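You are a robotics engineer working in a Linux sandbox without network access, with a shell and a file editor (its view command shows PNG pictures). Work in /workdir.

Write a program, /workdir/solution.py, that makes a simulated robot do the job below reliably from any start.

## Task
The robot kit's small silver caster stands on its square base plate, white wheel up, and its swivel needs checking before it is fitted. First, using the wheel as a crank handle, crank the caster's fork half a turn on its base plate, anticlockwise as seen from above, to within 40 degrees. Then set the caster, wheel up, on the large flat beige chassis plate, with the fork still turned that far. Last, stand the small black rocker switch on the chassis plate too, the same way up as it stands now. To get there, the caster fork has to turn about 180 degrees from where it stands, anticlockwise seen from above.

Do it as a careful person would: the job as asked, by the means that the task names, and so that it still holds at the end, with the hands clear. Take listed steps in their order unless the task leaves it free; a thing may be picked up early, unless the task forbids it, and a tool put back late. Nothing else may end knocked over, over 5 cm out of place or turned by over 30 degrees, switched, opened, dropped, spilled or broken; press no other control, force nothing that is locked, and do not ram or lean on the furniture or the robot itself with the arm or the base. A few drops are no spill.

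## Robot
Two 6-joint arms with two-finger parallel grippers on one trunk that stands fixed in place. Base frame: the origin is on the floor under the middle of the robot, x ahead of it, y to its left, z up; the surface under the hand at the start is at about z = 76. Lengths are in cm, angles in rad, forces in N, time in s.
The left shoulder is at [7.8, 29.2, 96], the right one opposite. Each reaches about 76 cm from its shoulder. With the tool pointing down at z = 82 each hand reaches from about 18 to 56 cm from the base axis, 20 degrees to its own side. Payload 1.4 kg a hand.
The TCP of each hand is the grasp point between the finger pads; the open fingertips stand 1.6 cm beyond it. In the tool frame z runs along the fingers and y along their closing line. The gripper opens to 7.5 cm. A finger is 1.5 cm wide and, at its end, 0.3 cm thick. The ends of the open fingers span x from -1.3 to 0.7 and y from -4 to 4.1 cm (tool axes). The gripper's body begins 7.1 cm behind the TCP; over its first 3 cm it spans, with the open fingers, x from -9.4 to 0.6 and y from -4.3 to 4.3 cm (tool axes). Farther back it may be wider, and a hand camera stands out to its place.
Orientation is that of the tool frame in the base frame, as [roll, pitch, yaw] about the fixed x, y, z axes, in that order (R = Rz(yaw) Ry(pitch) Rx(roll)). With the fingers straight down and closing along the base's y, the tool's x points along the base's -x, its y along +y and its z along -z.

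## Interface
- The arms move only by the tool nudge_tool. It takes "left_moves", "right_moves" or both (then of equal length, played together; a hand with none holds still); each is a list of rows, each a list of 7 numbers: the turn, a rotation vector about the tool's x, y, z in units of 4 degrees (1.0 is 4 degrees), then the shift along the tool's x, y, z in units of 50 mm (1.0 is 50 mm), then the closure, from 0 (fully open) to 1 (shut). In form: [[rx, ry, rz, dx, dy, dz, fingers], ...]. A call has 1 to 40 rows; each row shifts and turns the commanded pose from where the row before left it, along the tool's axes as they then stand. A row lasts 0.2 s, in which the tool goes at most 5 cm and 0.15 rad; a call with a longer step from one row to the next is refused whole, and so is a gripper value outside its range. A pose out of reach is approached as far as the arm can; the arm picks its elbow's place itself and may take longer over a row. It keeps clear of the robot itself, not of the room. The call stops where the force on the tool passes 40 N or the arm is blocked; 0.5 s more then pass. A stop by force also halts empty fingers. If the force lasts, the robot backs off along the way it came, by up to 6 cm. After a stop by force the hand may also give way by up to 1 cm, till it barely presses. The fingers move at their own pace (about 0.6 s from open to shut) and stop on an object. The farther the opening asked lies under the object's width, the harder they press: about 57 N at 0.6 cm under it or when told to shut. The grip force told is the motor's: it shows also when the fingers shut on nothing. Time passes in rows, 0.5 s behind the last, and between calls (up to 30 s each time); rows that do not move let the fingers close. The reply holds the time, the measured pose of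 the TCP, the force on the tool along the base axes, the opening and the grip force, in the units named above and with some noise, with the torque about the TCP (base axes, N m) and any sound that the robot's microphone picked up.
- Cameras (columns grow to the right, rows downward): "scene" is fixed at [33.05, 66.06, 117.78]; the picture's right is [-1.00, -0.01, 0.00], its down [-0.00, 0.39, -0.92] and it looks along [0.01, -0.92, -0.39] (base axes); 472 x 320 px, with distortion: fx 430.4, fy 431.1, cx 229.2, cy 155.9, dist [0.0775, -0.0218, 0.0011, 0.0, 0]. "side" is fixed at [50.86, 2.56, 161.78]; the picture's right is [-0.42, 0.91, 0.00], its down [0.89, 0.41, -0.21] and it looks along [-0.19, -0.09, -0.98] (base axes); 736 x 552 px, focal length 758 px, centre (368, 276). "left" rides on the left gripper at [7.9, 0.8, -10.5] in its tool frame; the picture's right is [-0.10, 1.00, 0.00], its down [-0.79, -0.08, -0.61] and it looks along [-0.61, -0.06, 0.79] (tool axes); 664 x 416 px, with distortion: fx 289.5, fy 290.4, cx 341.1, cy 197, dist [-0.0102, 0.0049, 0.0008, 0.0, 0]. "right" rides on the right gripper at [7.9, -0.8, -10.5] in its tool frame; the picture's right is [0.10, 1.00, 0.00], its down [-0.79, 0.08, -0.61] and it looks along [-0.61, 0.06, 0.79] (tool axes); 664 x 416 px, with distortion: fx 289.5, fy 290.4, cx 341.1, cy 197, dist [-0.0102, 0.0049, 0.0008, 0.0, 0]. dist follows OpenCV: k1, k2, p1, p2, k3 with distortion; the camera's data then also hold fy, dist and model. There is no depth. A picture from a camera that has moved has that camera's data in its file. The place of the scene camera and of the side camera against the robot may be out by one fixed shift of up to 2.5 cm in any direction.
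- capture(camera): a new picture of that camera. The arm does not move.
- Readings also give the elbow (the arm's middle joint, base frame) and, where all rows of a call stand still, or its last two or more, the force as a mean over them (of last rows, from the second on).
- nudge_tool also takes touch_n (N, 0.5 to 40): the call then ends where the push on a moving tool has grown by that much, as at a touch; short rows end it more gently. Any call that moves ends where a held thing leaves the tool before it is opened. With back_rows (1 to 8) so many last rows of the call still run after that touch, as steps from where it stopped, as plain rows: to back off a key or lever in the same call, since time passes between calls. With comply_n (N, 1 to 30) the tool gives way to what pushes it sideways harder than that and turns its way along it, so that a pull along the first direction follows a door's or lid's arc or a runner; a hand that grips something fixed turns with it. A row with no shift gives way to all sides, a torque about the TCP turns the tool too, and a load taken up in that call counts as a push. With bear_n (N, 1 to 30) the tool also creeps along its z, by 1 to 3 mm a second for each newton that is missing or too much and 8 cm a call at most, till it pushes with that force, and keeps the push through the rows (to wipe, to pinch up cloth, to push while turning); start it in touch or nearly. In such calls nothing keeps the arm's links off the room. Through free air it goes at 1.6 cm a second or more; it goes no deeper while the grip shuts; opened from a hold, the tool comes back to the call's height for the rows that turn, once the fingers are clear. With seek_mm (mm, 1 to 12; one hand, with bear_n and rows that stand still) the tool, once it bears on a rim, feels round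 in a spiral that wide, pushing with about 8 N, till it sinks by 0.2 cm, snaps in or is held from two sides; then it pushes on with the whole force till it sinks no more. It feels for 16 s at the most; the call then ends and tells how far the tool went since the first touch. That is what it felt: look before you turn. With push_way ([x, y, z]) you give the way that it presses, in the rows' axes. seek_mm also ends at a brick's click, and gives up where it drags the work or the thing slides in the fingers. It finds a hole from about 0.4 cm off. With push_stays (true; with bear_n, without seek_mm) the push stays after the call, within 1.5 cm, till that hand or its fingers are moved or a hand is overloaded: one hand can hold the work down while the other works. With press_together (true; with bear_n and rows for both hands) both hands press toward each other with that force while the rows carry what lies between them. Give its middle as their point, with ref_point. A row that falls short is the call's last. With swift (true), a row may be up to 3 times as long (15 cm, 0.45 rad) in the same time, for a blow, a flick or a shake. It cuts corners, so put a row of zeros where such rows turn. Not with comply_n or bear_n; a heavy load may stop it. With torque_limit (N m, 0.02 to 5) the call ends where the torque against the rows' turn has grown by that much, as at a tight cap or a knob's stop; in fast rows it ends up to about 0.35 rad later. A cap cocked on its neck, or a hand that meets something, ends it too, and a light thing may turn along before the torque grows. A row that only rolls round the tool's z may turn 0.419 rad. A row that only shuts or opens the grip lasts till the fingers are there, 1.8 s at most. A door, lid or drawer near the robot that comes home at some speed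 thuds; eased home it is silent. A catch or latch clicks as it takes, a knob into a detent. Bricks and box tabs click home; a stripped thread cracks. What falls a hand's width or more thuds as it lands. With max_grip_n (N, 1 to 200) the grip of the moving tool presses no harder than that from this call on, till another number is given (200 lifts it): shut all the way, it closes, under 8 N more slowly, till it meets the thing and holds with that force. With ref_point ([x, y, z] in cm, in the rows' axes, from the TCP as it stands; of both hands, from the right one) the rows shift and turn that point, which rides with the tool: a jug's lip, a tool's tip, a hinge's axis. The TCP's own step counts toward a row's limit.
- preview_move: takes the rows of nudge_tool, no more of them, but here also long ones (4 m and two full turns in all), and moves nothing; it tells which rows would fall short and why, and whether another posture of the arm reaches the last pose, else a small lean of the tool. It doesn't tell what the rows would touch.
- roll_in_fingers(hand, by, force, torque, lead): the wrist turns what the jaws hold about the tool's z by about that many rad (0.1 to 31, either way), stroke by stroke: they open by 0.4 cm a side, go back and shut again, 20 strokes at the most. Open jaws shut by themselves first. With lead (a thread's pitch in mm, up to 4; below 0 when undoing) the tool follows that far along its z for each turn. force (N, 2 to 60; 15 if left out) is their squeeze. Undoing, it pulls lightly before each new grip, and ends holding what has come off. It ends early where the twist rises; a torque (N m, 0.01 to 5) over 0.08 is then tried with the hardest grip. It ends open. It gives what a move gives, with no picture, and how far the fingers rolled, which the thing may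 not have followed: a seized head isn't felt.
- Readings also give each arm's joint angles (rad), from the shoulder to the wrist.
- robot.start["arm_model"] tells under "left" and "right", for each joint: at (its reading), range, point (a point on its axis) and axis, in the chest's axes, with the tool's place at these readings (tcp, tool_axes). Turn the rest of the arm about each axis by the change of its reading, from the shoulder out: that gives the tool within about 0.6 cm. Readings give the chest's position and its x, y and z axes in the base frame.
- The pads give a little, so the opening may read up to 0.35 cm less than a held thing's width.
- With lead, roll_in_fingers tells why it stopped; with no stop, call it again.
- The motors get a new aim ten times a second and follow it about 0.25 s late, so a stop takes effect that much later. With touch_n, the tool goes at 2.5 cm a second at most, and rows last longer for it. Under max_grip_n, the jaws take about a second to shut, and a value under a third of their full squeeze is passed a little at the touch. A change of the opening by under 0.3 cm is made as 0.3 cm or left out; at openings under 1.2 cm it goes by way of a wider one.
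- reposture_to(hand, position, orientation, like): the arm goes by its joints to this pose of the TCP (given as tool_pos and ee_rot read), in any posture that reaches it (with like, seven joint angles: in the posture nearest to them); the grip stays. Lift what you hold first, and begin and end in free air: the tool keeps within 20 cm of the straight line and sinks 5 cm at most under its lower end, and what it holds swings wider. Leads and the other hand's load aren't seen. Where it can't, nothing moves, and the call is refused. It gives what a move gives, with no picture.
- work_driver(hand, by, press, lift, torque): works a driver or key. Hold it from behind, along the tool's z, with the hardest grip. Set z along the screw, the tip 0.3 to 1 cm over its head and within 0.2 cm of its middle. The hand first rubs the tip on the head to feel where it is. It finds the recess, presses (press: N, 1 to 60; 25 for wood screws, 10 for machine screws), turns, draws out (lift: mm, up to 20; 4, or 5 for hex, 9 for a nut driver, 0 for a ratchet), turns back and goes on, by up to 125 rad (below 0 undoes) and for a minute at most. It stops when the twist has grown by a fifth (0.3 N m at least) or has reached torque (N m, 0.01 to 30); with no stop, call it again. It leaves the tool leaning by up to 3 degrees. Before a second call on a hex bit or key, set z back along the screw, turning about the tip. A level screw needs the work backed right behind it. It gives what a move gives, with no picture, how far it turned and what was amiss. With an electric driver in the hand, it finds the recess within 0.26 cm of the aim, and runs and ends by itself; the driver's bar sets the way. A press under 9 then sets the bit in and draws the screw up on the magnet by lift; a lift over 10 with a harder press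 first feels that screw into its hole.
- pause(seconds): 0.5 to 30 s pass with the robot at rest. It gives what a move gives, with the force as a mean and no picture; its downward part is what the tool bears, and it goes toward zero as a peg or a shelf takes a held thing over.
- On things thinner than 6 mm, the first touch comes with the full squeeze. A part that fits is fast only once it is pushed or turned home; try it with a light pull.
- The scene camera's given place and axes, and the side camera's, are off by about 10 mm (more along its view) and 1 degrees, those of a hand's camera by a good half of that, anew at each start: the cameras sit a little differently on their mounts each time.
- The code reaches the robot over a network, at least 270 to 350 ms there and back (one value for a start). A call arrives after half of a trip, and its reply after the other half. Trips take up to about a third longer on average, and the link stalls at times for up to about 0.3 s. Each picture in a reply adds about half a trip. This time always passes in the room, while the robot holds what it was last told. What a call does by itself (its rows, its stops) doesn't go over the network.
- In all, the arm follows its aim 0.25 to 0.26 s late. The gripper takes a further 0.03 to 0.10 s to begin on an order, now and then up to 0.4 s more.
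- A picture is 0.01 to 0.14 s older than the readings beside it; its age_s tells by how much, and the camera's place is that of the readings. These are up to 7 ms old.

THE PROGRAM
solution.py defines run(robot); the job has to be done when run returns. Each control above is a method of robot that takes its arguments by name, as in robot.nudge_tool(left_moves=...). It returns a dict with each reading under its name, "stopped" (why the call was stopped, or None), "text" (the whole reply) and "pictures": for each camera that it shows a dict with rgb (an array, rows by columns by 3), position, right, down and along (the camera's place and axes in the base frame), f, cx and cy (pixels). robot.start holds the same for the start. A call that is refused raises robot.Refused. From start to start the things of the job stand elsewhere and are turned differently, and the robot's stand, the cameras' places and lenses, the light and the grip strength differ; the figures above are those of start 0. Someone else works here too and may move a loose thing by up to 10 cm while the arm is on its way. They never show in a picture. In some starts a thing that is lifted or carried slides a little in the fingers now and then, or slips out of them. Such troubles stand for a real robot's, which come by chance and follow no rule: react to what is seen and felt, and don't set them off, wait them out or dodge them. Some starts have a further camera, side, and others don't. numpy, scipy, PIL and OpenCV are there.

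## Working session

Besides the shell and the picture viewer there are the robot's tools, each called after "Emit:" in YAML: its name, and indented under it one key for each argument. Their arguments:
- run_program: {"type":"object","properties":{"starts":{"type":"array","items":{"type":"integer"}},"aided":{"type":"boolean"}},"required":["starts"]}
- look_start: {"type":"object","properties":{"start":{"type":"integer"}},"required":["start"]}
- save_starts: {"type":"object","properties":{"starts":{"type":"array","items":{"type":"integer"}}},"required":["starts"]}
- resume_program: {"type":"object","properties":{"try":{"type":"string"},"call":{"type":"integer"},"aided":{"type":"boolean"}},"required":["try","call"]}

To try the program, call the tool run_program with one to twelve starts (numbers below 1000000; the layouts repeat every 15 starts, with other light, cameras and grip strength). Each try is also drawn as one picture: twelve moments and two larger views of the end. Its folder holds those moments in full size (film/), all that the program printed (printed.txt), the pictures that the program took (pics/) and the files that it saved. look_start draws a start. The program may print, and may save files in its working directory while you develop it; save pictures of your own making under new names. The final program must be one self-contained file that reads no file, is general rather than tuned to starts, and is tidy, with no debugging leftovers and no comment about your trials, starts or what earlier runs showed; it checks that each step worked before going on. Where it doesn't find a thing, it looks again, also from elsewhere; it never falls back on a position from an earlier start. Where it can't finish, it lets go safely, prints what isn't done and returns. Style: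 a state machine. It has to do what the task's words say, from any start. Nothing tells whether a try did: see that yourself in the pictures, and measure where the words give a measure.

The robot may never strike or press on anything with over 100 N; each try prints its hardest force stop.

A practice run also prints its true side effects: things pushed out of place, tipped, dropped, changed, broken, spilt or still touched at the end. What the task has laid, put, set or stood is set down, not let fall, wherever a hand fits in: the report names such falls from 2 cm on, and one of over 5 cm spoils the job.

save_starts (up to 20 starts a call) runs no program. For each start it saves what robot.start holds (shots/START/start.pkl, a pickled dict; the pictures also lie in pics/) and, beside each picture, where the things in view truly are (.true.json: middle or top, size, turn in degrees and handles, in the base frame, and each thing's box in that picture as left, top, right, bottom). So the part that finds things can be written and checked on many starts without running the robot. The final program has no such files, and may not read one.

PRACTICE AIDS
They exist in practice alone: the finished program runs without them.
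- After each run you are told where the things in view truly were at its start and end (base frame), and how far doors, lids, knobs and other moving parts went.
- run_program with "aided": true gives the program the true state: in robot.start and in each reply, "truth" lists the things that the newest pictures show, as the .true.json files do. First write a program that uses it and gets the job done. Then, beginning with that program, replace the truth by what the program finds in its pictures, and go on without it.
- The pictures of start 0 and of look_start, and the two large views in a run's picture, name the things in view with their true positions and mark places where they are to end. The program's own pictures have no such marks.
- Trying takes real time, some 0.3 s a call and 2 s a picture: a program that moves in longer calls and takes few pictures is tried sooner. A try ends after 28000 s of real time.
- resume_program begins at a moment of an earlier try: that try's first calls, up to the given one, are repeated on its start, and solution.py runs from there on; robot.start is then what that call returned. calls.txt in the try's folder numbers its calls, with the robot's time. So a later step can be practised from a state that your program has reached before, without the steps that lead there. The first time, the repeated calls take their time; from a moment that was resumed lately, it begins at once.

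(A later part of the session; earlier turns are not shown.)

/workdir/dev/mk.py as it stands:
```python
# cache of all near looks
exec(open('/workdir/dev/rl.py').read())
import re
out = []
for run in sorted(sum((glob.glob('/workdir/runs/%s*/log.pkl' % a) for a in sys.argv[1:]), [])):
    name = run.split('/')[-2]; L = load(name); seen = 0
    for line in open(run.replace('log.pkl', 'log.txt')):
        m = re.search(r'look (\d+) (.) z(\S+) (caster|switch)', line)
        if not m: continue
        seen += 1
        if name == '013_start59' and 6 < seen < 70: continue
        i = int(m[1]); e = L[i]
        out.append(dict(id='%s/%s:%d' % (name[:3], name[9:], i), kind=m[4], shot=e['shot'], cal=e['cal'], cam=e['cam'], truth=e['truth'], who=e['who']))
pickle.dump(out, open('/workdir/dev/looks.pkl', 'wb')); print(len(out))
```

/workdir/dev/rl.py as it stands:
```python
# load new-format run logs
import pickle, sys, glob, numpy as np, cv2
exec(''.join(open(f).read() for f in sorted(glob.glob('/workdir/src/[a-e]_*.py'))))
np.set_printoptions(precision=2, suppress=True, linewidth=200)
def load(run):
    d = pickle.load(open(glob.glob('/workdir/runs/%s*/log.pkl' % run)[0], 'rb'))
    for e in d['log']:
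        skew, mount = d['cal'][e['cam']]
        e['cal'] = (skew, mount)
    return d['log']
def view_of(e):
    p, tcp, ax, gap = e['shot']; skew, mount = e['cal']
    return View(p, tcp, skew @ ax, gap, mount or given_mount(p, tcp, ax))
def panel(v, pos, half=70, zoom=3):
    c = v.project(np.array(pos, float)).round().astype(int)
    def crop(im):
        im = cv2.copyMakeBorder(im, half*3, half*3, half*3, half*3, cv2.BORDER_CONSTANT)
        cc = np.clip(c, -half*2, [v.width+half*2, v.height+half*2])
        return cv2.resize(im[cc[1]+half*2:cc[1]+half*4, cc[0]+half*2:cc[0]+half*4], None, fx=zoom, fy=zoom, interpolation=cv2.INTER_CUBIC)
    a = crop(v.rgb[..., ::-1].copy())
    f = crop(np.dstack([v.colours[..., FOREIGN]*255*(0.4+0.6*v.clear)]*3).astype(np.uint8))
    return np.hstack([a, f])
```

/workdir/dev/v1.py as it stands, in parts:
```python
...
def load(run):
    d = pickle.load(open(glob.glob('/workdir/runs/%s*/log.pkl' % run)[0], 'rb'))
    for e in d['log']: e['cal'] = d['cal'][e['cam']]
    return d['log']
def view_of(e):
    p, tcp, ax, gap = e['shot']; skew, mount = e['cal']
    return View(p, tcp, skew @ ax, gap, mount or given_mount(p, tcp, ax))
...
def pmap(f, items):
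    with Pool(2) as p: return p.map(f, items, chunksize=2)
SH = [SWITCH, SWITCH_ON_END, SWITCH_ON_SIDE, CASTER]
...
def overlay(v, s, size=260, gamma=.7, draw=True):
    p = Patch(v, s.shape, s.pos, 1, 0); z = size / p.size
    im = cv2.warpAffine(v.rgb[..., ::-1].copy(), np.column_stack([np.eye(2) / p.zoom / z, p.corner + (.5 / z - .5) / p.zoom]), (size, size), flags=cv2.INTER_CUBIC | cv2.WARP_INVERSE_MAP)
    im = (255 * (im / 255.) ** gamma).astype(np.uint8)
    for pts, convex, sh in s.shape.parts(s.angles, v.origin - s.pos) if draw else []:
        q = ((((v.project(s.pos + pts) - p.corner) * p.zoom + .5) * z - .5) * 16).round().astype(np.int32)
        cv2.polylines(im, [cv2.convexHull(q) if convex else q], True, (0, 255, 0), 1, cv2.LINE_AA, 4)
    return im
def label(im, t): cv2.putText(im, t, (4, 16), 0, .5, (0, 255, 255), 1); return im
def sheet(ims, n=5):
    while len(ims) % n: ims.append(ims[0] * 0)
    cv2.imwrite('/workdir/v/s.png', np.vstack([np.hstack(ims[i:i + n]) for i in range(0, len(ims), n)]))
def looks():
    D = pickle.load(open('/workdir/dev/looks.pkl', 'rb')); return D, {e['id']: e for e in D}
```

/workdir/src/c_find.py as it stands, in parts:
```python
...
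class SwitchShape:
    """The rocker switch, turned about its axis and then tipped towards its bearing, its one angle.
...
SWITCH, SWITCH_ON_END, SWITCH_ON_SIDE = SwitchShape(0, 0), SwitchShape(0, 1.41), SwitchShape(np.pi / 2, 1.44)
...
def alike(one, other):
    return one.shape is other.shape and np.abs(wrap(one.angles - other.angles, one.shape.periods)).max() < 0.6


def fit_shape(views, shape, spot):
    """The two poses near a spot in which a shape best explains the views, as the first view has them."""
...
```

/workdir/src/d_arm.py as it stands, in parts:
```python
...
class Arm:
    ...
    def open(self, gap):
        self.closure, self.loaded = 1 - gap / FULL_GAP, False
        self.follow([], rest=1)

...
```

```bash
cd /workdir; python dev/mk.py 010 011 012 013 014; cat > dev/v8.py <<'E'
exec(open('/workdir/dev/v1.py').read())
D,BY=looks()
UP=SwitchShape(0,2.95); SH.append(UP)
ids=['014/63:29','014/63:30','014/63:31','014/64:30','014/64:31','014/64:32','014/64:34','014/64:35']
ims=[[],[],[]]
for i in ids:
    e=BY[i]; v=view_of(e); c=np.array(e['truth']['rocker switch']['centre'])
    fs=[fit_shape([v],sh,c)[0] for sh in (SWITCH,SWITCH_ON_END,SWITCH_ON_SIDE,UP)]
    print(i,np.array([f.score for f in fs]),np.degrees(fs[3].angles),e['truth']['rocker switch']['yaw'],fs[3].pos-c, np.array(e['truth']['rocker']['centre'])-c)
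    ims[0].append(label(overlay(v,fs[3],190,draw=False),i)); ims[1].append(overlay(v,fs[3],190)); ims[2].append(overlay(v,fs[0],190))
sheet(sum(ims,[]),8)
E
python dev/v8.py
```

```text
517
014/63:29 [1.11 1.07 0.57 1.14] [15.98] -164.0 [ 0.32 -0.04 -0.93] [ 0.2  0.1 -0.7]
014/63:30 [1.1  1.08 0.59 1.12] [15.84] -164.0 [ 0.4   0.09 -1.24] [ 0.2  0.1 -0.7]
014/63:31 [0.95 0.72 0.95 1.11] [16.31] -164.0 [ 0.54  0.43 -0.97] [ 0.2  0.1 -0.7]
014/64:30 [0.96 0.66 1.   1.17] [138.98] -44.0 [ 0.01  0.55 -0.79] [-0.1  0.1 -0.7]
014/64:31 [1.03 0.94 0.66 1.15] [137.73] -44.0 [-0.23  0.59 -0.76] [-0.1  0.1 -0.7]
014/64:32 [1.05 0.87 0.67 1.1 ] [137.66] -44.0 [-0.27  0.73 -0.81] [-0.1  0.1 -0.7]
014/64:34 [1.17 0.96 0.58 1.17] [137.6] -44.0 [-0.26  0.72 -0.61] [-0.1  0.1 -0.7]
014/64:35 [1.14 1.   0.59 1.15] [138.54] -44.0 [-0.33  0.78 -0.65] [-0.1  0.1 -0.7]
```

View /workdir/v/s.png

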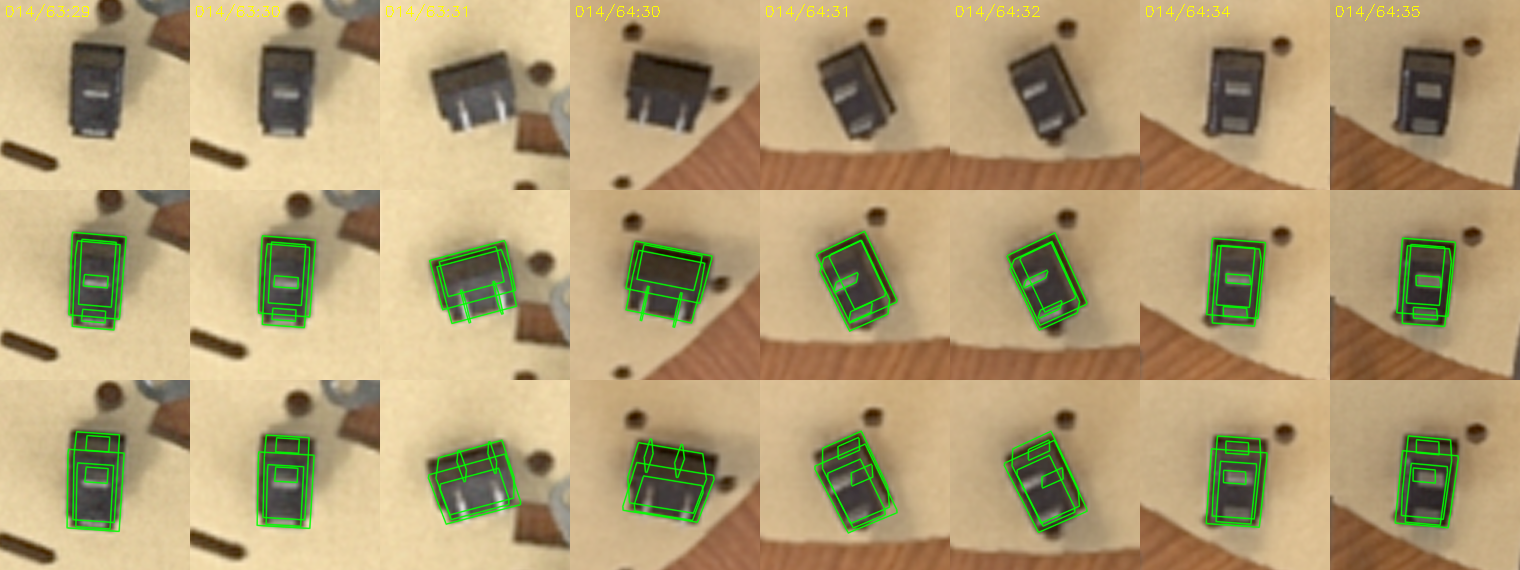

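```bash
cd /workdir; cat > dev/v8.py <<'E'
exec(open('/workdir/dev/v1.py').read())
D,BY=looks()
UP=SwitchShape(0,2.95); UP2=SwitchShape(0,np.pi); UP2.periods=np.array([np.pi])
S=[e for e in D if e['kind']=='switch']
def one(e):
    v=view_of(e); c=np.array(e['truth']['rocker switch']['centre'])
    return [fit_shape([v],sh,c)[0].score for sh in (SWITCH,SWITCH_ON_END,SWITCH_ON_SIDE,UP,UP2)]
R=np.array(pmap(one,S)); T=np.array([e['truth']['rocker switch'].get('tilt',0) for e in S])
for n,m in (('upright',T<30),('lying',(T>30)&(T<130)),('down',T>130)):
    print(n,m.sum()); 
    if n=='upright': print(np.percentile(R[m],[0,5,50,95,100],axis=0)); print('margins',np.percentile(R[m][:,:1]-R[m][:,1:],[0,5,25,50],axis=0))
    elif n=='down': print(R[m])
    else: print(np.percentile(R[m][:,1:3].max(1,keepdims=True)-R[m][:,[0,3,4]],[0,5,25,50],axis=0))
E
time python dev/v8.py
```

```text
upright 90
[[1.03 0.64 0.51 0.66 0.61]
 [1.15 0.72 0.57 0.72 0.71]
 [1.29 1.01 0.72 0.93 0.9 ]
 [1.35 1.11 1.07 1.08 0.99]
 [1.38 1.13 1.13 1.12 1.05]]
margins [[0.13 0.06 0.17 0.22]
 [0.19 0.17 0.2  0.28]
 [0.24 0.48 0.31 0.34]
 [0.28 0.57 0.36 0.39]]
lying 19
[[0.08 0.08 0.06]
 [0.11 0.14 0.07]
 [0.13 0.2  0.15]
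 [0.22 0.3  0.3 ]]
down 8
[[1.11 1.07 0.57 1.14 1.08]
 [1.1  1.08 0.59 1.12 1.04]
 [0.95 0.72 0.95 1.11 1.01]
 [0.96 0.66 1.   1.17 1.05]
 [1.03 0.94 0.66 1.15 1.08]
 [1.05 0.87 0.67 1.1  1.03]
 [1.17 0.96 0.58 1.17 1.07]
 [1.14 1.   0.59 1.15 1.04]]
real	1m50.827s
user	3m36.415s
sys	0m1.047s
```

```bash
cd /workdir; cat > dev/v8.py <<'E'
exec(open('/workdir/dev/v1.py').read())
D,BY=looks()
UP=SwitchShape(0,2.95)
S=[e for e in D if e['kind']=='switch']; T=np.array([e['truth']['rocker switch'].get('tilt',0) for e in S])
S=[e for i,(e,t) in enumerate(zip(S,T)) if t>30 or i%5==0]; T=np.array([e['truth']['rocker switch'].get('tilt',0) for e in S])
def one(e):
    v=view_of(e); c=np.array(e['truth']['rocker switch']['centre'])
    F=[fit_shape([v],sh,c) for sh in (SWITCH,SWITCH_ON_END,SWITCH_ON_SIDE,UP)]
    return [f[0].score for f in F]+[F[3][1].score if not alike(*F[3]) else 0]
B=SwitchShape.BLOCKS[:]
for sh in ((.7,.7),(.35,1.),(1.,1.)):
  SwitchShape.BLOCKS[:2]=[(b[0],)+sh for b in B[:2]]
  R=np.array(pmap(one,S)); print(sh)
  for n,m in (('upright',T<30),('lying',(T>30)&(T<130)),('down',T>130)):
    if n=='upright': print(np.percentile(R[m][:,0],[0,50]),'margins',np.percentile(R[m][:,:1]-R[m][:,1:4],[0,50],axis=0).ravel())
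    elif n=='down': print(R[m][:,3],R[m][:,3]-R[m][:,:3].max(1),R[m][:,3]-R[m][:,4])
    else: print('lying',np.percentile(R[m][:,1:3].max(1),[0,50]),np.percentile(R[m][:,1:3].max(1,keepdims=True)-R[m][:,[0,3]],[0,50],axis=0).ravel())
E
time python dev/v8.py
```

```text
(0.7, 0.7)
[1.03 1.29] margins [0.13 0.22 0.24 0.25 0.59 0.37]
lying [0.94 1.14] [0.08 0.08 0.22 0.3 ]
[1.14 1.12 1.11 1.17 1.15 1.1  1.17 1.15] [ 0.03  0.02  0.16  0.16  0.12  0.06 -0.    0.  ] [0.15 0.15 0.24 0.31 0.1  0.13 0.15 0.15]
(0.35, 1.0)
[1.03 1.29] margins [0.18 0.22 0.37 0.25 0.58 0.49]
lying [0.93 1.14] [0.06 0.11 0.21 0.39]
[0.97 0.98 1.12 1.16 1.08 1.06 1.1  1.06] [-0.13 -0.12  0.15  0.15  0.05  0.01 -0.07 -0.08] [0.16 0.18 0.37 0.43 0.16 0.22 0.22 0.2 ]
(1.0, 1.0)
[1.03 1.26] margins [0.19 0.19 0.28 0.26 0.62 0.4 ]
lying [0.93 1.13] [0.07 0.07 0.2  0.3 ]
[1.07 1.07 1.09 1.14 1.12 1.08 1.15 1.12] [-0.04 -0.03  0.13  0.17  0.09  0.04 -0.02 -0.02] [0.2  0.24 0.25 0.34 0.13 0.19 0.23 0.23]
real	1m37.193s
user	3m10.169s
sys	0m1.389s
```

```bash
cd /workdir; sed -n '/^27[7-9] /,/^32[2] /p' runs/014_start64/moves.txt | cut -c1-190; grep -n "^28[0-3]" runs/014_start64/calls.txt | cut -c1-600
```

```text
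277 428 r steer<let_go pos [40.43 -5.96 79.58] err [ 0.27  0.26 -0.58] lead [ 0.32  0.17 -0.02] rot [ 0.1  0.3 -0.2] F [ 3.1  3.3 -1.7] gap 3.57  c[45.8, -22.5, 76.4] y160 t0 r[40.4, -6.6, 7
278 429 r steer<let_go pos [40.08 -6.38 82.1 ] err [-0.08 -0.16 -0.46] lead [ 0.13 -0.01  0.39] rot [-0.4  1.  -0.1] F [ 0.1  0.1 -2.4] gap 3.57  c[45.8, -22.5, 76.4] y160 t0 r[40.4, -6.6, 7
280 432 r open<grasp pos [40.12 -6.41 82.18] err [-0.04 -0.19 -0.38] lead [ 0.13 -0.01  0.39] rot [-0.4  0.8 -0.2] F [ 0.49  0.74 -2.15] gap 3.28  c[45.8, -22.5, 76.4] y160 t0 r[40.4, -6.6, 
281 437 r travel<grasp pos [ 40.25 -10.97  87.03] err [-1.73 -0.61  4.08] lead [0. 0. 0.] rot [-12.4 -26.   86.8] F [-3.8 -1.2 -1.6] gap 3.28  c[45.8, -22.5, 76.4] y160 t0 r[40.4, -6.6, 76.7
282 reposture {'hand': 'right', 'position': [40.25, -10.97, 87.03], 'orientation': [3.103629351024947, -0.2210270456251382, -2.789683768182455]}
283 441 r travel<inspect pos [39.86 -6.29 85.97] err [0.29 0.19 0.7 ] lead [0. 0. 0.] rot [ 0.5 -0.5 -0.3] F [0.6 0.6 3.4] gap 3.28  c[45.8, -22.5, 76.4] y160 t0 r[40.4, -6.6, 76.7] y112 t81
285 444 r open<grasp pos [39.85 -6.3  85.96] err [0.28 0.18 0.69] lead [0. 0. 0.] rot [ 0.5 -0.4 -0.3] F [ 0.1  -0.25  1.95] gap 3.28  c[45.8, -22.5, 76.4] y160 t0 r[40.4, -6.6, 76.7] y112 t
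286 450 r travel<grasp pos [ 42.18 -10.36  83.25] err [ 0.22 -0.31  0.41] lead [0. 0. 0.] rot [-0.6 -1.  -0.1] F [ 4.6 -0.6  0.6] gap 3.28  c[45.8, -22.5, 76.4] y160 t0 r[40.4, -6.6, 76.7] y
287 451 r steer<grasp pos [ 42.02 -10.15  82.99] err [ 0.06 -0.1   0.15] lead [-0.15  0.22 -0.29] rot [-0.6 -0.9 -0. ] F [-0.9 -1.5  1.8] gap 3.28  c[45.8, -22.5, 76.4] y160 t0 r[40.4, -6.6,
289 453 r steer<grasp pos [41.67 -9.82 81.86] err [ 0.07 -0.06  0.03] lead [-0.19  0.29 -0.39] rot [-0.6 -0.9 -0.2] F [-0.3 -1.1  1.8] gap 3.28  c[45.8, -22.5, 76.4] y160 t0 r[40.4, -6.6, 76
290 454 r steer<grasp pos [41.24 -9.52 80.69] err [ 0.   -0.04 -0.13] lead [-0.24  0.33 -0.41] rot [-0.7 -0.8 -0.4] F [-0.6 -0.4  1.9] gap 3.28  c[45.8, -22.5, 76.4] y160 t0 r[40.4, -6.6, 76
292 456 r steer<grasp pos [40.88 -8.74 80.19] err [-0.11  0.13 -0.08] lead [-0.24  0.36 -0.32] rot [-0.8 -0.5  0.2] F [-4.3 -0.8  1.7] gap 3.28  c[45.8, -22.5, 76.4] y160 t0 r[40.4, -6.6, 76
293 457 r steer<grasp pos [40.82 -8.22 79.81] err [0.09 0.04 0.08] lead [-0.17  0.28 -0.26] rot [-0.7 -0.9 -0.1] F [-0.8 -1.1  1.9] gap 3.28  c[45.8, -22.5, 76.4] y160 t0 r[40.4, -6.6, 76.7]
294 458 r steer<grasp pos [40.53 -7.7  79.17] err [ 0.05 -0.05 -0.01] lead [-0.23  0.25 -0.32] rot [-0.8 -0.7 -0.2] F [ 0.  -0.3  1.4] gap 3.28  c[45.8, -22.5, 76.4] y160 t0 r[40.4, -6.6, 76
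295 460 r lower<lower pos [40.51 -7.68 78.8 ] err [ 0.03 -0.03 -0.03] lead [-0.23  0.25 -0.32] rot [-0.8 -0.6 -0.1] F [-0.39 -0.67  2.02] gap 3.28  c[45.8, -22.5, 76.4] y160 t0 r[40.4, -6.6,
296 462 r lower<lower pos [40.52 -7.67 78.51] err [ 0.04 -0.02  0.03] lead [-0.23  0.25 -0.32] rot [-0.8 -0.7 -0.1] F [-0.03 -0.89  1.85] gap 3.28  c[45.8, -22.5, 76.4] y160 t0 r[40.4, -6.6,
297 463 r lower<lower pos [40.45 -7.71 78.04] err [-0.03 -0.06 -0.09] lead [-0.23  0.25 -0.32] rot [-0.8 -0.5 -0.1] F [-2.75 -0.84  2.18] gap 3.28  c[45.8, -22.5, 76.4] y160 t0 r[40.4, -6.6,
298 465 r lower<lower pos [40.47 -7.7  78.  ] err [-0.01 -0.05  0.22] lead [-0.23  0.25 -0.32] rot [-0.7 -0.5 -0.2] F [-3.53 -1.2   4.27] gap 3.28  c[45.8, -22.5, 76.4] y160 t0 r[40.4, -6.6,
299 466 r lower<lower pos [40.48 -7.67 77.98] err [ 0.   -0.02  0.55] lead [-0.23  0.25 -0.32] rot [-0.7 -0.5 -0.3] F [-5.   -1.52  5.55] gap 3.28  c[45.8, -22.5, 76.4] y160 t0 r[40.4, -6.6,
300 468 r lower<lower pos [40.53 -7.64 77.95] err [0.05 0.01 0.87] lead [-0.23  0.25 -0.32] rot [-0.8 -0.5 -0.4] F [-2.78 -1.42  6.85] gap 3.28  c[45.8, -22.5, 76.4] y160 t0 r[40.4, -6.6, 76
301 469 r stay<lower pos [40.52 -7.66 78.  ] err [-0.01 -0.02  0.05] lead [-0.28  0.24 -0.57] rot [-0.8 -0.4 -0.4] F [-0.5 -0.2  3.8] gap 3.28  c[45.8, -22.5, 76.4] y160 t0 r[40.4, -6.6, 76.
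302 471 r grip<grasp pos [40.41 -7.67 78.03] err [-0.12 -0.03  0.08] lead [-0.28  0.24 -0.57] rot [-0.7 -0.1 -0.4] F [-1.7  -0.69  3.62] gap 0.95  c[46.1, -22.4, 76.4] y159 t0 r[40.1, -6.6, 
303 473 r grip<grasp pos [40.41 -7.67 78.03] err [-0.12 -0.03  0.08] lead [-0.28  0.24 -0.57] rot [-0.7 -0.1 -0.4] F [-2.44 -0.8   3.86] gap 0.95  c[46.1, -22.4, 76.4] y159 t0 r[40.1, -6.6, 
304 474 r steer<carry pos [40.34 -7.65 78.11] err [-0.19 -0.01 -0.51] lead [-0.2   0.26 -0.62] rot [-0.7  0.1 -0.3] F [-0.6 -0.9 -0.9] gap 0.95  c[46.1, -22.4, 76.4] y159 t0 r[40.1, -6.6, 76
305 475 r steer<carry pos [40.26 -7.71 78.46] err [-0.27 -0.07 -0.82] lead [-0.07  0.27 -0.27] rot [-1.   1.  -0.2] F [-0.7 -1.5 -0.9] gap 0.95  c[46.1, -22.4, 76.4] y159 t0 r[40.0, -6.6, 77
306 476 r steer<carry pos [40.43 -7.65 79.65] err [-0.1  -0.01 -0.3 ] lead [0.12 0.32 0.31] rot [-1.   1.2 -0.2] F [ 2.5 -0.3 -3.1] gap 0.95  c[46.1, -22.4, 76.4] y159 t0 r[40.1, -6.6, 78.3]
307 478 r steer<carry pos [40.18 -7.31 79.81] err [-0.17  0.06 -0.21] lead [0.19 0.33 0.52] rot [-0.3  1.3 -0.7] F [ 1.7  0.3 -3.1] gap 0.95  c[46.1, -22.4, 76.4] y159 t0 r[39.8, -6.7, 78.2]
308 479 r steer<carry pos [40.12 -7.16 79.93] err [-0.06 -0.07 -0.15] lead [0.31 0.29 0.66] rot [-0.3  1.4 -0.6] F [ 0.9 -0.8 -2.3] gap 0.95  c[46.1, -22.4, 76.4] y159 t0 r[39.6, -7.0, 78.0]
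309 480 r steer<carry pos [40.21 -6.68 80.49] err [0.21 0.14 0.34] lead [0.35 0.33 0.77] rot [-0.3  1.  -0.8] F [ 4.8  1.4 -1.8] gap 0.95  c[46.1, -22.4, 76.4] y159 t0 r[39.8, -7.1, 78.4] y1
310 482 r steer<carry pos [39.86 -6.63 80.27] err [ 0.04 -0.08  0.06] lead [0.21 0.23 0.53] rot [-0.5  1.  -0.8] F [ 0.8 -0.3 -1. ] gap 0.95  c[46.1, -22.4, 76.4] y159 t0 r[39.7, -7.5, 78.0]
311 483 r steer<carry pos [39.65 -6.24 80.37] err [0.   0.03 0.09] lead [0.18 0.29 0.49] rot [-0.4  1.1 -0.6] F [ 4.9  3.9 -1.2] gap 0.95  c[46.1, -22.4, 76.4] y159 t0 r[39.8, -7.6, 78.0] y1
312 485 r steer<carry pos [39.45 -5.88 80.25] err [-0.02  0.12 -0.09] lead [0.18 0.27 0.42] rot [-0.   1.  -0.7] F [ 4.   2.6 -0.5] gap 0.95  c[46.1, -22.4, 76.4] y159 t0 r[40.1, -7.5, 77.8]
313 486 r steer<carry pos [39.29 -5.69 80.52] err [-0.    0.04  0.11] lead [0.19 0.19 0.49] rot [-0.4  0.8 -0.6] F [ 2.7  3.3 -1. ] gap 0.95  c[46.1, -22.4, 76.4] y159 t0 r[40.6, -7.4, 78.1]
314 488 r lower<lower pos [39.43 -5.48 80.46] err [0.14 0.25 0.65] lead [0.2  0.17 0.49] rot [ 0.3  0.3 -0.5] F [0.69 0.41 0.68] gap 0.95  c[46.1, -22.4, 76.4] y159 t0 r[40.7, -7.3, 78.1] y1
315 490 r lower<lower pos [39.64 -5.41 80.39] err [0.35 0.32 1.18] lead [0.13 0.04 0.49] rot [ 0.7 -0.2 -0.3] F [-0.21 -0.05  2.11] gap 0.95  c[46.1, -22.4, 76.4] y159 t0 r[40.9, -7.1, 78.0]
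316 492 r lower<lower pos [39.3  -5.6  79.72] err [0.01 0.13 1.11] lead [-0.05 -0.11  0.49] rot [ 0.5 -0.  -0.2] F [ 0.72 -0.22  2.48] gap 0.95  c[46.1, -22.4, 76.4] y159 t0 r[40.6, -7.4, 77
317 493 r lower<lower pos [39.25 -5.67 79.33] err [-0.04  0.06  1.07] lead [-0.05 -0.11  0.49] rot [ 0.4  0.1 -0.3] F [ 0.2  -0.19  2.28] gap 0.95  c[46.1, -22.4, 76.4] y159 t0 r[40.6, -7.4,
318 495 r lower<lower pos [39.26 -5.67 79.07] err [-0.03  0.06  1.16] lead [-0.05 -0.11  0.49] rot [ 0.5  0.  -0.2] F [-0.24  0.54  3.73] gap 0.95  c[46.1, -22.4, 76.4] y159 t0 r[40.6, -7.4,
319 496 r lower<lower pos [39.28 -5.69 79.04] err [-0.01  0.04  1.48] lead [-0.05 -0.11  0.49] rot [ 0.4 -0.2 -0.1] F [-0.9  -0.09  5.04] gap 0.95  c[46.1, -22.4, 76.4] y159 t0 r[40.6, -7.4,
320 498 r lower<lower pos [39.3  -5.71 79.02] err [0.01 0.02 1.81] lead [-0.05 -0.11  0.49] rot [ 0.1 -0.7 -0.2] F [-1.59 -0.76  6.75] gap 0.95  c[46.1, -22.4, 76.4] y159 t0 r[40.6, -7.4, 76
321 499 r stay<lower pos [39.37 -5.75 79.06] err [ 0.07 -0.04  0.04] lead [-0.05 -0.13 -0.9 ] rot [ 0.1 -0.8 -0.2] F [-1.  -2.3  4.2] gap 0.95  c[46.1, -22.4, 76.4] y159 t0 r[40.7, -7.4, 76.
322 500 r open<let_go pos [39.25 -5.89 78.65] err [-0.05 -0.18 -0.37] lead [-0.05 -0.13 -0.9 ] rot [-0.4 -0.4 -0.3] F [-1.8  -2.21  2.97] gap 3.56  c[46.1, -22.4, 76.4] y159 t0 r[40.6, -7.5,
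280:280 432.4 s nudge_tool
281:281 437.0 s nudge_tool
282:282 438.0 s reposture_to
283:283 441.0 s nudge_tool
```

```bash
cd /workdir; python - <<'E'
import pickle,numpy as np
np.set_printoptions(precision=3,suppress=True)
s=pickle.load(open('shots/0/start.pkl','rb'))
m=s['arm_model']['right']
for k,v in m.items():
    if k=='joints':
        for j in v: print(j)
    else: print(k,v)
E
grep -c "" runs/*/moves.txt | tail -3; grep -l "end of its reach" runs/*/log.txt
```

```text
at [0.63513, 0.44262, 0.0, 1.4769, 1.22173, 1.57708, 0.63059]
range [[-2.58309, 3.01942], [-1.53589, 2.05949], [0.0, 0.0], [0.03491, 3.05433], [-1.53589, 1.53589], [0.03491, 3.10669], [-2.05949, 2.05949]]
point [[6.0, -30.0, -4.09], [7.61, -28.81, 0.0], [7.61, -28.81, 0.0], [16.71, -22.1, 23.86], [36.9, -7.23, 21.12], [40.08, -4.88, 13.73], [36.92, -7.24, 10.19]]
axis [[0.0, 0.0, 1.0], [-0.5933, 0.805, 0.0], [0.0, 0.0, 0.0], [-0.5933, 0.805, 0.0], [-0.5933, 0.805, 0.0], [-0.805, -0.5933, -0.0005], [0.0041, -0.0047, -1.0]]
slides [False, False, False, False, False, False, False]
tcp [32.57, -7.33, -2.92]
tool_axes [[-1.0, -0.0045, -0.004], [-0.0045, 1.0, -0.0048], [0.0041, -0.0047, -1.0]]
runs/014_start61/moves.txt:233
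runs/014_start63/moves.txt:193
runs/014_start64/moves.txt:320
runs/013_start57/log.txt
runs/014_start64/log.txt
```

```bash
cd /workdir; python - <<'E'
import cv2,glob,numpy as np,json
ims=[]
for s in range(15):
    f=glob.glob('shots/%d/pics/*scene.png'%s)[0]; im=cv2.imread(f); im=cv2.resize(im,(472,320)); cv2.putText(im,str(s),(5,20),0,.7,(0,255,255),2); ims.append(im)
ims.append(ims[0]*0)
cv2.imwrite('v/s.png',np.vstack([np.hstack(ims[i:i+4]) for i in range(0,16,4)]))
for s in range(15):
    T={}
    for f in glob.glob('shots/%d/pics/*.true.json'%s):
        d=json.load(open(f)); d=d if isinstance(d,list) else d.get('things',d)
        for t in d: T[t['name']]=t
    print(s,'; '.join('%s %s'%(k[:9],np.round(t.get('centre',t.get('top',[0,0])))[:2].astype(int)) for k,t in T.items() if k not in('caster fork','caster wheel','rocker')))
E
```

```text
0 caster [41  8]; chassis p [45 -7]; rocker sw [50 10]; wire offc [66 -9]; steel par [65 -8]; test key [66 11]; cross scr [70  4]; sprung co [65 16]; soldering [ 66 -26]; cell test [68 13]
1 caster [51 21]; chassis p [ 56 -20]; rocker sw [47  3]
2 caster [59 14]; chassis p [ 46 -18]; rocker sw [49 12]; wire offc [71 -9]; steel par [70 -8]; sprung co [70 16]; battery c [69 31]; battery l [69 35]; test key [71 11]
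3 caster [50 -9]; chassis p [ 47 -20]; rocker sw [53 -3]; sprung co [70 11]; test key [71  6]; cell test [72  8]; wire offc [ 70 -14]; pliers [ 52 -57]; cross scr [75  0]; steel par [ 70 -14]
4 caster [42  6]; chassis p [ 45 -20]; rocker sw [48  0]; wire offc [ 65 -14]; steel par [ 65 -14]; red lead [65 51]
5 caster [55 -1]; chassis p [ 46 -19]; rocker sw [39 10]
6 caster [47 11]; chassis p [ 47 -12]; rocker sw [47  6]; steel par [65 -8]; soldering [ 66 -26]; cross scr [70  4]; test key [66 11]; solder re [ 67 -38]; pliers [ 47 -52]; run key [ 79 -12]; sprung co [65 16]
7 caster [60 21]; chassis p [ 49 -21]; rocker sw [42 13]; steel par [70 -8]; red lead [70 56]; test key [71 11]; battery h [70 56]; AA batter [70 46]; cross scr [75  4]
8 caster [38 10]; chassis p [ 42 -14]; rocker sw [52  1]; wire offc [66 -9]; steel par [65 -8]; soldering [ 66 -26]; sprung co [65 16]; test key [66 11]; pliers [ 47 -52]; solder re [ 67 -38]; cell test [68 13]
9 caster [50  7]; chassis p [ 53 -13]; rocker sw [44 -5]
10 caster [46 22]; chassis p [ 42 -15]; rocker sw [40  7]; steel par [65 -8]
11 caster [37 12]; chassis p [ 45 -20]; rocker sw [36 -5]; sprung co [65 11]; wire offc [ 66 -14]; battery c [64 26]; steel par [ 65 -14]; test key [66  6]; battery l [64 30]; cell test [68  8]; ribbon en [68 22]
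12 caster [66  6]; chassis p [57 -8]; rocker sw [44 -3]; sprung co [75 16]; test key [76 11]
13 caster [53 17]; chassis p [ 50 -11]; rocker sw [42  9]; wire offc [ 69 -13]; steel par [ 70 -14]; test key [71  6]
14 caster [50 18]; chassis p [ 54 -14]; rocker sw [51  4]
```

View /workdir/v/s.png

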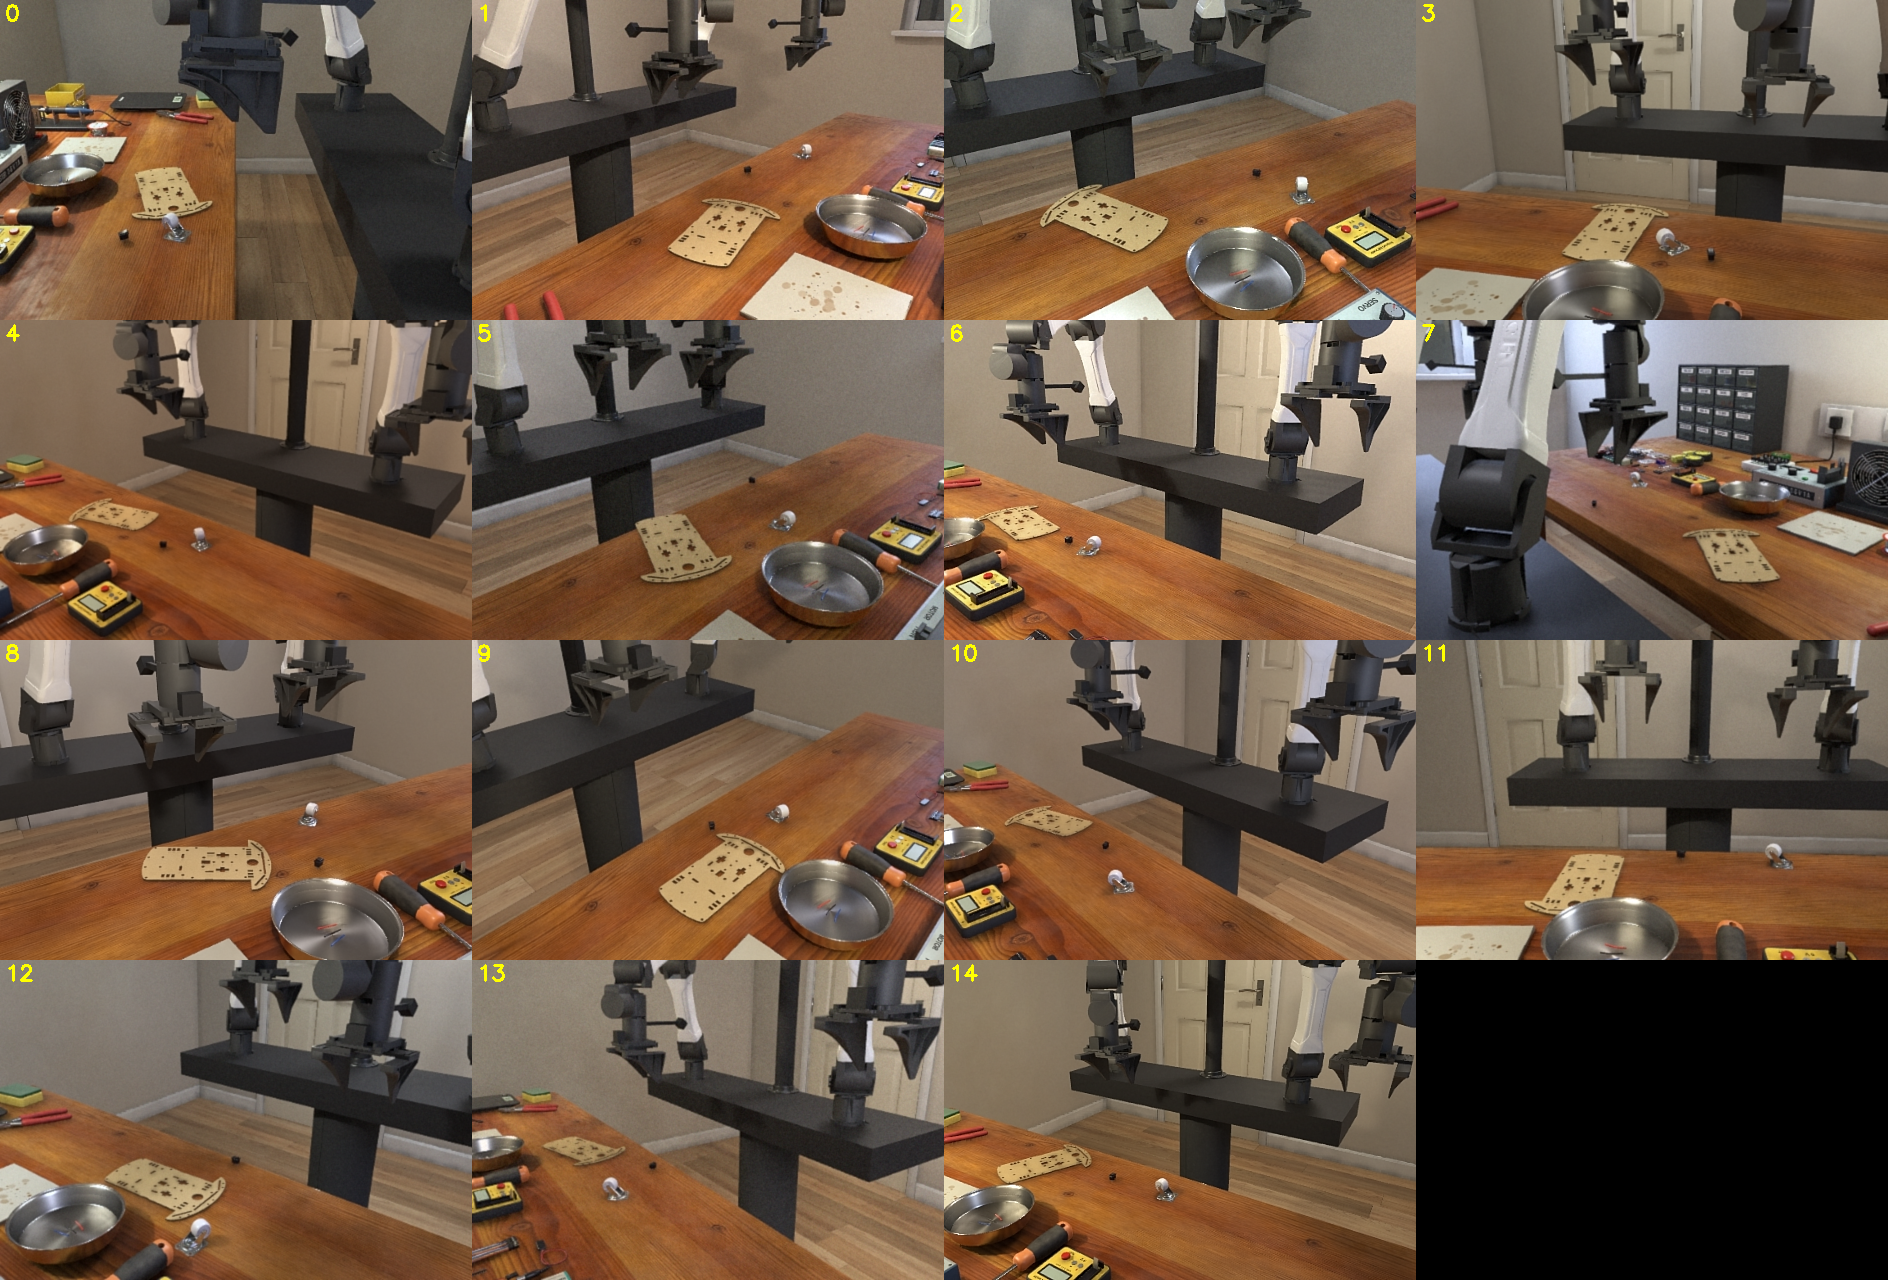

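```bash
cd /workdir; for d in runs/0*; do [ -f $d/log.txt ] && awk -v d=$d '/ grasp /{g=$0} /gripped/{h=$0} /setback.*(left the tool|lost what|force on the tool)/{print d, g; print "      ", substr(h,1,110); print "      ", substr($0,1,120)}' $d/log.txt; done; sed -n '/^14[6-9] /,/^15[8] /p' runs/014_start61/moves.txt | sed -E 's/r\[[^]]*\] y-?[0-9]+ t[0-9]+//' | cut -c1-220
```

```text
runs/011_start49 [169]    grasp right switch turn 0 lean 0 width 1.05
       [131]    gripped [41.88  8.49 79.71] 1.85 | true  c[42.1, 5.8, 76.1] y177 t0 r[48.1, 0.5, 76.7] y136 t0 f179
       [172]   setback: right arm stopped in row 3 (right hand): the force on the tool passed its limit at 40 N (the readings a
runs/011_start49 [172]    grasp right switch turn 0 lean 0 width 1.05
       [131]    gripped [41.88  8.49 79.71] 1.85 | true  c[42.1, 5.8, 76.1] y177 t0 r[48.1, 0.5, 76.7] y136 t0 f179
       [174]   setback: right arm stopped in row 2 (right hand): the force on the tool passed its limit at 40 N (the readings a
runs/011_start49 [176]    grasp right switch turn 0 lean 0 width 1.05
       [131]    gripped [41.88  8.49 79.71] 1.85 | true  c[42.1, 5.8, 76.1] y177 t0 r[48.1, 0.5, 76.7] y136 t0 f179
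       [178]   setback: right arm stopped in row 4 (right hand): the force on the tool passed its limit at 40 N (the readings a
runs/011_start49 [178]    grasp right switch turn 0 lean 0 width 1.05
       [131]    gripped [41.88  8.49 79.71] 1.85 | true  c[42.1, 5.8, 76.1] y177 t0 r[48.1, 0.5, 76.7] y136 t0 f179
       [180]   setback: right arm stopped in row 2 (right hand): the force on the tool passed its limit at 40 N (the readings a
runs/011_start49 [181]    grasp right switch turn 0 lean 0 width 1.05
       [131]    gripped [41.88  8.49 79.71] 1.85 | true  c[42.1, 5.8, 76.1] y177 t0 r[48.1, 0.5, 76.7] y136 t0 f179
       [183]   setback: right arm stopped in row 2 (right hand): the force on the tool passed its limit at 40 N (the readings a
runs/011_start49 [186]    grasp right switch turn 0 lean 0 width 1.05
       [131]    gripped [41.88  8.49 79.71] 1.85 | true  c[42.1, 5.8, 76.1] y177 t0 r[48.1, 0.5, 76.7] y136 t0 f179
       [188]   setback: right arm stopped in row 2 (right hand): the force on the tool passed its limit at 40 N (the readings a
runs/011_start49 [189]    grasp right switch turn 0 lean 0 width 1.05
       [131]    gripped [41.88  8.49 79.71] 1.85 | true  c[42.1, 5.8, 76.1] y177 t0 r[48.1, 0.5, 76.7] y136 t0 f179
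       [191]   setback: right arm stopped in row 4 (right hand): the force on the tool passed its limit at 40 N (the readings a
runs/011_start49 [194]    grasp right switch turn 0 lean 0 width 1.05
       [131]    gripped [41.88  8.49 79.71] 1.85 | true  c[42.1, 5.8, 76.1] y177 t0 r[48.1, 0.5, 76.7] y136 t0 f179
       [197]   setback: right arm stopped in row 3 (right hand): the force on the tool passed its limit at 40 N (the readings a
runs/011_start49 [200]    grasp right switch turn 0 lean 0 width 1.05
       [131]    gripped [41.88  8.49 79.71] 1.85 | true  c[42.1, 5.8, 76.1] y177 t0 r[48.1, 0.5, 76.7] y136 t0 f179
       [203]   setback: right arm stopped in row 2 (right hand): the force on the tool passed its limit at 40 N (the readings a
runs/011_start49 [206]    grasp right switch turn 0 lean 0 width 1.05
       [131]    gripped [41.88  8.49 79.71] 1.85 | true  c[42.1, 5.8, 76.1] y177 t0 r[48.1, 0.5, 76.7] y136 t0 f179
       [208]   setback: right arm stopped in row 3 (right hand): the force on the tool passed its limit at 40 N (the readings a
runs/011_start49 [211]    grasp right switch turn 0 lean 0 width 1.05
       [131]    gripped [41.88  8.49 79.71] 1.85 | true  c[42.1, 5.8, 76.1] y177 t0 r[48.1, 0.5, 76.7] y136 t0 f179
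       [214]   setback: right arm stopped in row 1 (right hand): the force on the tool passed its limit at 40 N (the readings a
runs/011_start49 [217]    grasp right switch turn 0 lean 0 width 1.05
       [131]    gripped [41.88  8.49 79.71] 1.85 | true  c[42.1, 5.8, 76.1] y177 t0 r[48.1, 0.5, 76.7] y136 t0 f179
       [220]   setback: right arm stopped in row 2 (right hand): the force on the tool passed its limit at 40 N (the readings a
runs/011_start49 [223]    grasp right switch turn 0 lean 0 width 1.05
       [131]    gripped [41.88  8.49 79.71] 1.85 | true  c[42.1, 5.8, 76.1] y177 t0 r[48.1, 0.5, 76.7] y136 t0 f179
       [226]   setback: right arm stopped in row 2 (right hand): the force on the tool passed its limit at 40 N (the readings a
runs/011_start49 [229]    grasp right switch turn 0 lean 0 width 1.05
       [131]    gripped [41.88  8.49 79.71] 1.85 | true  c[42.1, 5.8, 76.1] y177 t0 r[48.1, 0.5, 76.7] y136 t0 f179
       [231]   setback: right arm stopped in row 2 (right hand): the force on the tool passed its limit at 40 N (the readings a
runs/011_start49 [232]    grasp right switch turn 0 lean 0 width 1.05
       [131]    gripped [41.88  8.49 79.71] 1.85 | true  c[42.1, 5.8, 76.1] y177 t0 r[48.1, 0.5, 76.7] y136 t0 f179
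       [234]   setback: right arm stopped in row 3 (right hand): the force on the tool passed its limit at 40 N (the readings a
runs/011_start49 [237]    grasp right switch turn 0 lean 0 width 1.05
       [131]    gripped [41.88  8.49 79.71] 1.85 | true  c[42.1, 5.8, 76.1] y177 t0 r[48.1, 0.5, 76.7] y136 t0 f179
       [239]   setback: right arm stopped in row 2 (right hand): the force on the tool passed its limit at 40 N (the readings a
runs/013_start55 [244]    grasp left caster turn 180 lean 30 width 1.9
       [261]    gripped [43.92 17.32 78.55] 1.87 | true  c[44.7, 15.5, 76.1] y-121 t1 r[40.0, 6.9, 76.7] y32 t0 f161
       [264]   setback: the left arm stopped in row 2 (left hand): the held thing left the tool; the commanded pose is now the 
runs/013_start55 [386]    grasp right caster turn 0 lean 30 width 1.9
       [407]    gripped [40.3  18.46 79.87] 1.82 | true  c[39.4, 16.5, 76.1] y161 t0 r[40.0, 6.9, 76.7] y32 t0 f175
       [410]   setback: the right arm stopped in row 2 (right hand): the held thing left the tool; the commanded pose is now th
runs/013_start57 [52]    grasp left caster turn 180 lean 40 width 1.9
       [66]    gripped [63.82  7.01 78.13] 1.86 | true  c[66.2, 5.4, 76.2] y81 t2 r[44.0, -3.2, 76.7] y-89 t0 f-0
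       [75]   setback: the left arm stopped in row 2 (left hand): the force on the tool passed its limit at 40 N (the readings 
runs/014_start61 [137]    grasp left caster turn 180 askew 0 lean 45 width 1.9
       [151]    gripped [49.45 13.73 78.24] 1.86 | true  c[50.7, 12.4, 76.2] y-111 t1 r[46.8, 2.8, 76.7] y-122 t0 f17
       [156]   setback: the left arm has lost what it held
146 252 l steer<grasp pos [47.72 15.17 79.81] err [0.05 0.   0.06] lead [ 0.24  0.08 -0.04] rot [-0.4  0.3 -0.3] F [1.6 1.3 0.6] gap 4.1  c[50.4, 12.4, 76.1] y-116 t0  f180  
147 253 l steer<grasp pos [48.14 14.72 79.15] err [ 0.01  0.01 -0.01] lead [ 0.21  0.08 -0.08] rot [-0.3  0.5 -0.3] F [-3.5  1.3  1.6] gap 4.1  c[50.4, 12.4, 76.1] y-116 t0  f180  
148 254 l steer<grasp pos [48.59 14.16 78.51] err [ 0.   -0.1  -0.05] lead [ 0.2   0.08 -0.08] rot [-0.4  0.4 -0.3] F [-3.2  1.5  2.6] gap 4.1  c[50.4, 12.4, 76.1] y-116 t0  f180  
149 255 l steer<grasp pos [49.05 13.81 78.05] err [0.   0.01 0.09] lead [ 0.2   0.14 -0.05] rot [-0.4  0.4 -0.4] F [-4.1  2.5  1.4] gap 4.1  c[50.4, 12.4, 76.1] y-116 t0  f180  
150 258 l grip<grasp pos [49.45 13.74 78.22] err [ 0.4  -0.06  0.26] lead [ 0.2   0.14 -0.05] rot [-0.3 -0.3  0.1] F [-2.    0.87  1.03] gap 1.86  c[50.7, 12.4, 76.2] y-111 t1  f174  
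151 259 l grip<grasp pos [49.45 13.73 78.24] err [ 0.4  -0.07  0.28] lead [ 0.2   0.14 -0.05] rot [-0.3 -0.3  0. ] F [-1.38  0.68  1.05] gap 1.86  c[50.7, 12.4, 76.2] y-111 t1  f174  
152 260 l steer<carry pos [49.44 13.72 78.26] err [ 0.39 -0.08 -0.36] lead [-0.08  0.19 -0.24] rot [-0.2 -0.4  0.1] F [ 2.8  0.  -2.2] gap 1.86  c[50.7, 12.4, 76.2] y-111 t1  f175  
153 261 l steer<carry pos [48.81 13.83 78.81] err [-0.24  0.03 -0.48] lead [-0.36  0.25  0.01] rot [0.  0.5 0.1] F [ 3.8 -0.3 -3.3] gap 1.86  c[50.0, 12.6, 76.6] y-111 t0  f174  
154 262 l steer<carry pos [48.44 13.95 79.32] err [-0.61  0.15 -0.64] lead [-0.19  0.22  0.35] rot [0.2 1.3 0.1] F [-0.8  0.9 -2.8] gap 1.86  c[49.5, 12.7, 77.1] y-111 t1  f174  
155 264 l steer<carry pos [48.95 13.82 79.85] err [-0.1   0.02 -0.11] lead [0.3  0.1  0.86] rot [0.2 1.3 0.1] F [-2.8  1.  -2.4] gap 1.86  c[50.1, 12.5, 77.7] y-111 t1  f174  
156 266 l steer<carry pos [49.72 11.76 81.02] err [ 0.34 -0.08  0.98] lead [0.36 0.09 0.93] rot [-0.1 -0.1 -0. ] F [-1.2  0.2  0.2] gap 0.0  c[50.3, 11.4, 76.1] y-117 t0  f192 stopped in row 3 (left hand): the held thing
157 267 l get_clear<run pos [49.72 11.76 81.01] err [ 0.    0.   -0.01] lead [0. 0. 0.] rot [ 0.  0. -0.] F [-0.58  0.72 -0.11] gap 0.0  c[50.3, 11.4, 76.1] y-117 t0  f192 stopped in row 1 (left hand): the held thing lef
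158 268 l get_clear<run pos [49.73 11.78 81.02] err [0.01 0.02 0.01] lead [0. 0. 0.] rot [0.1 0.  0.2] F [-0.26  0.16  0.01] gap 0.0  c[50.3, 11.4, 76.1] y-117 t0  f192  
```

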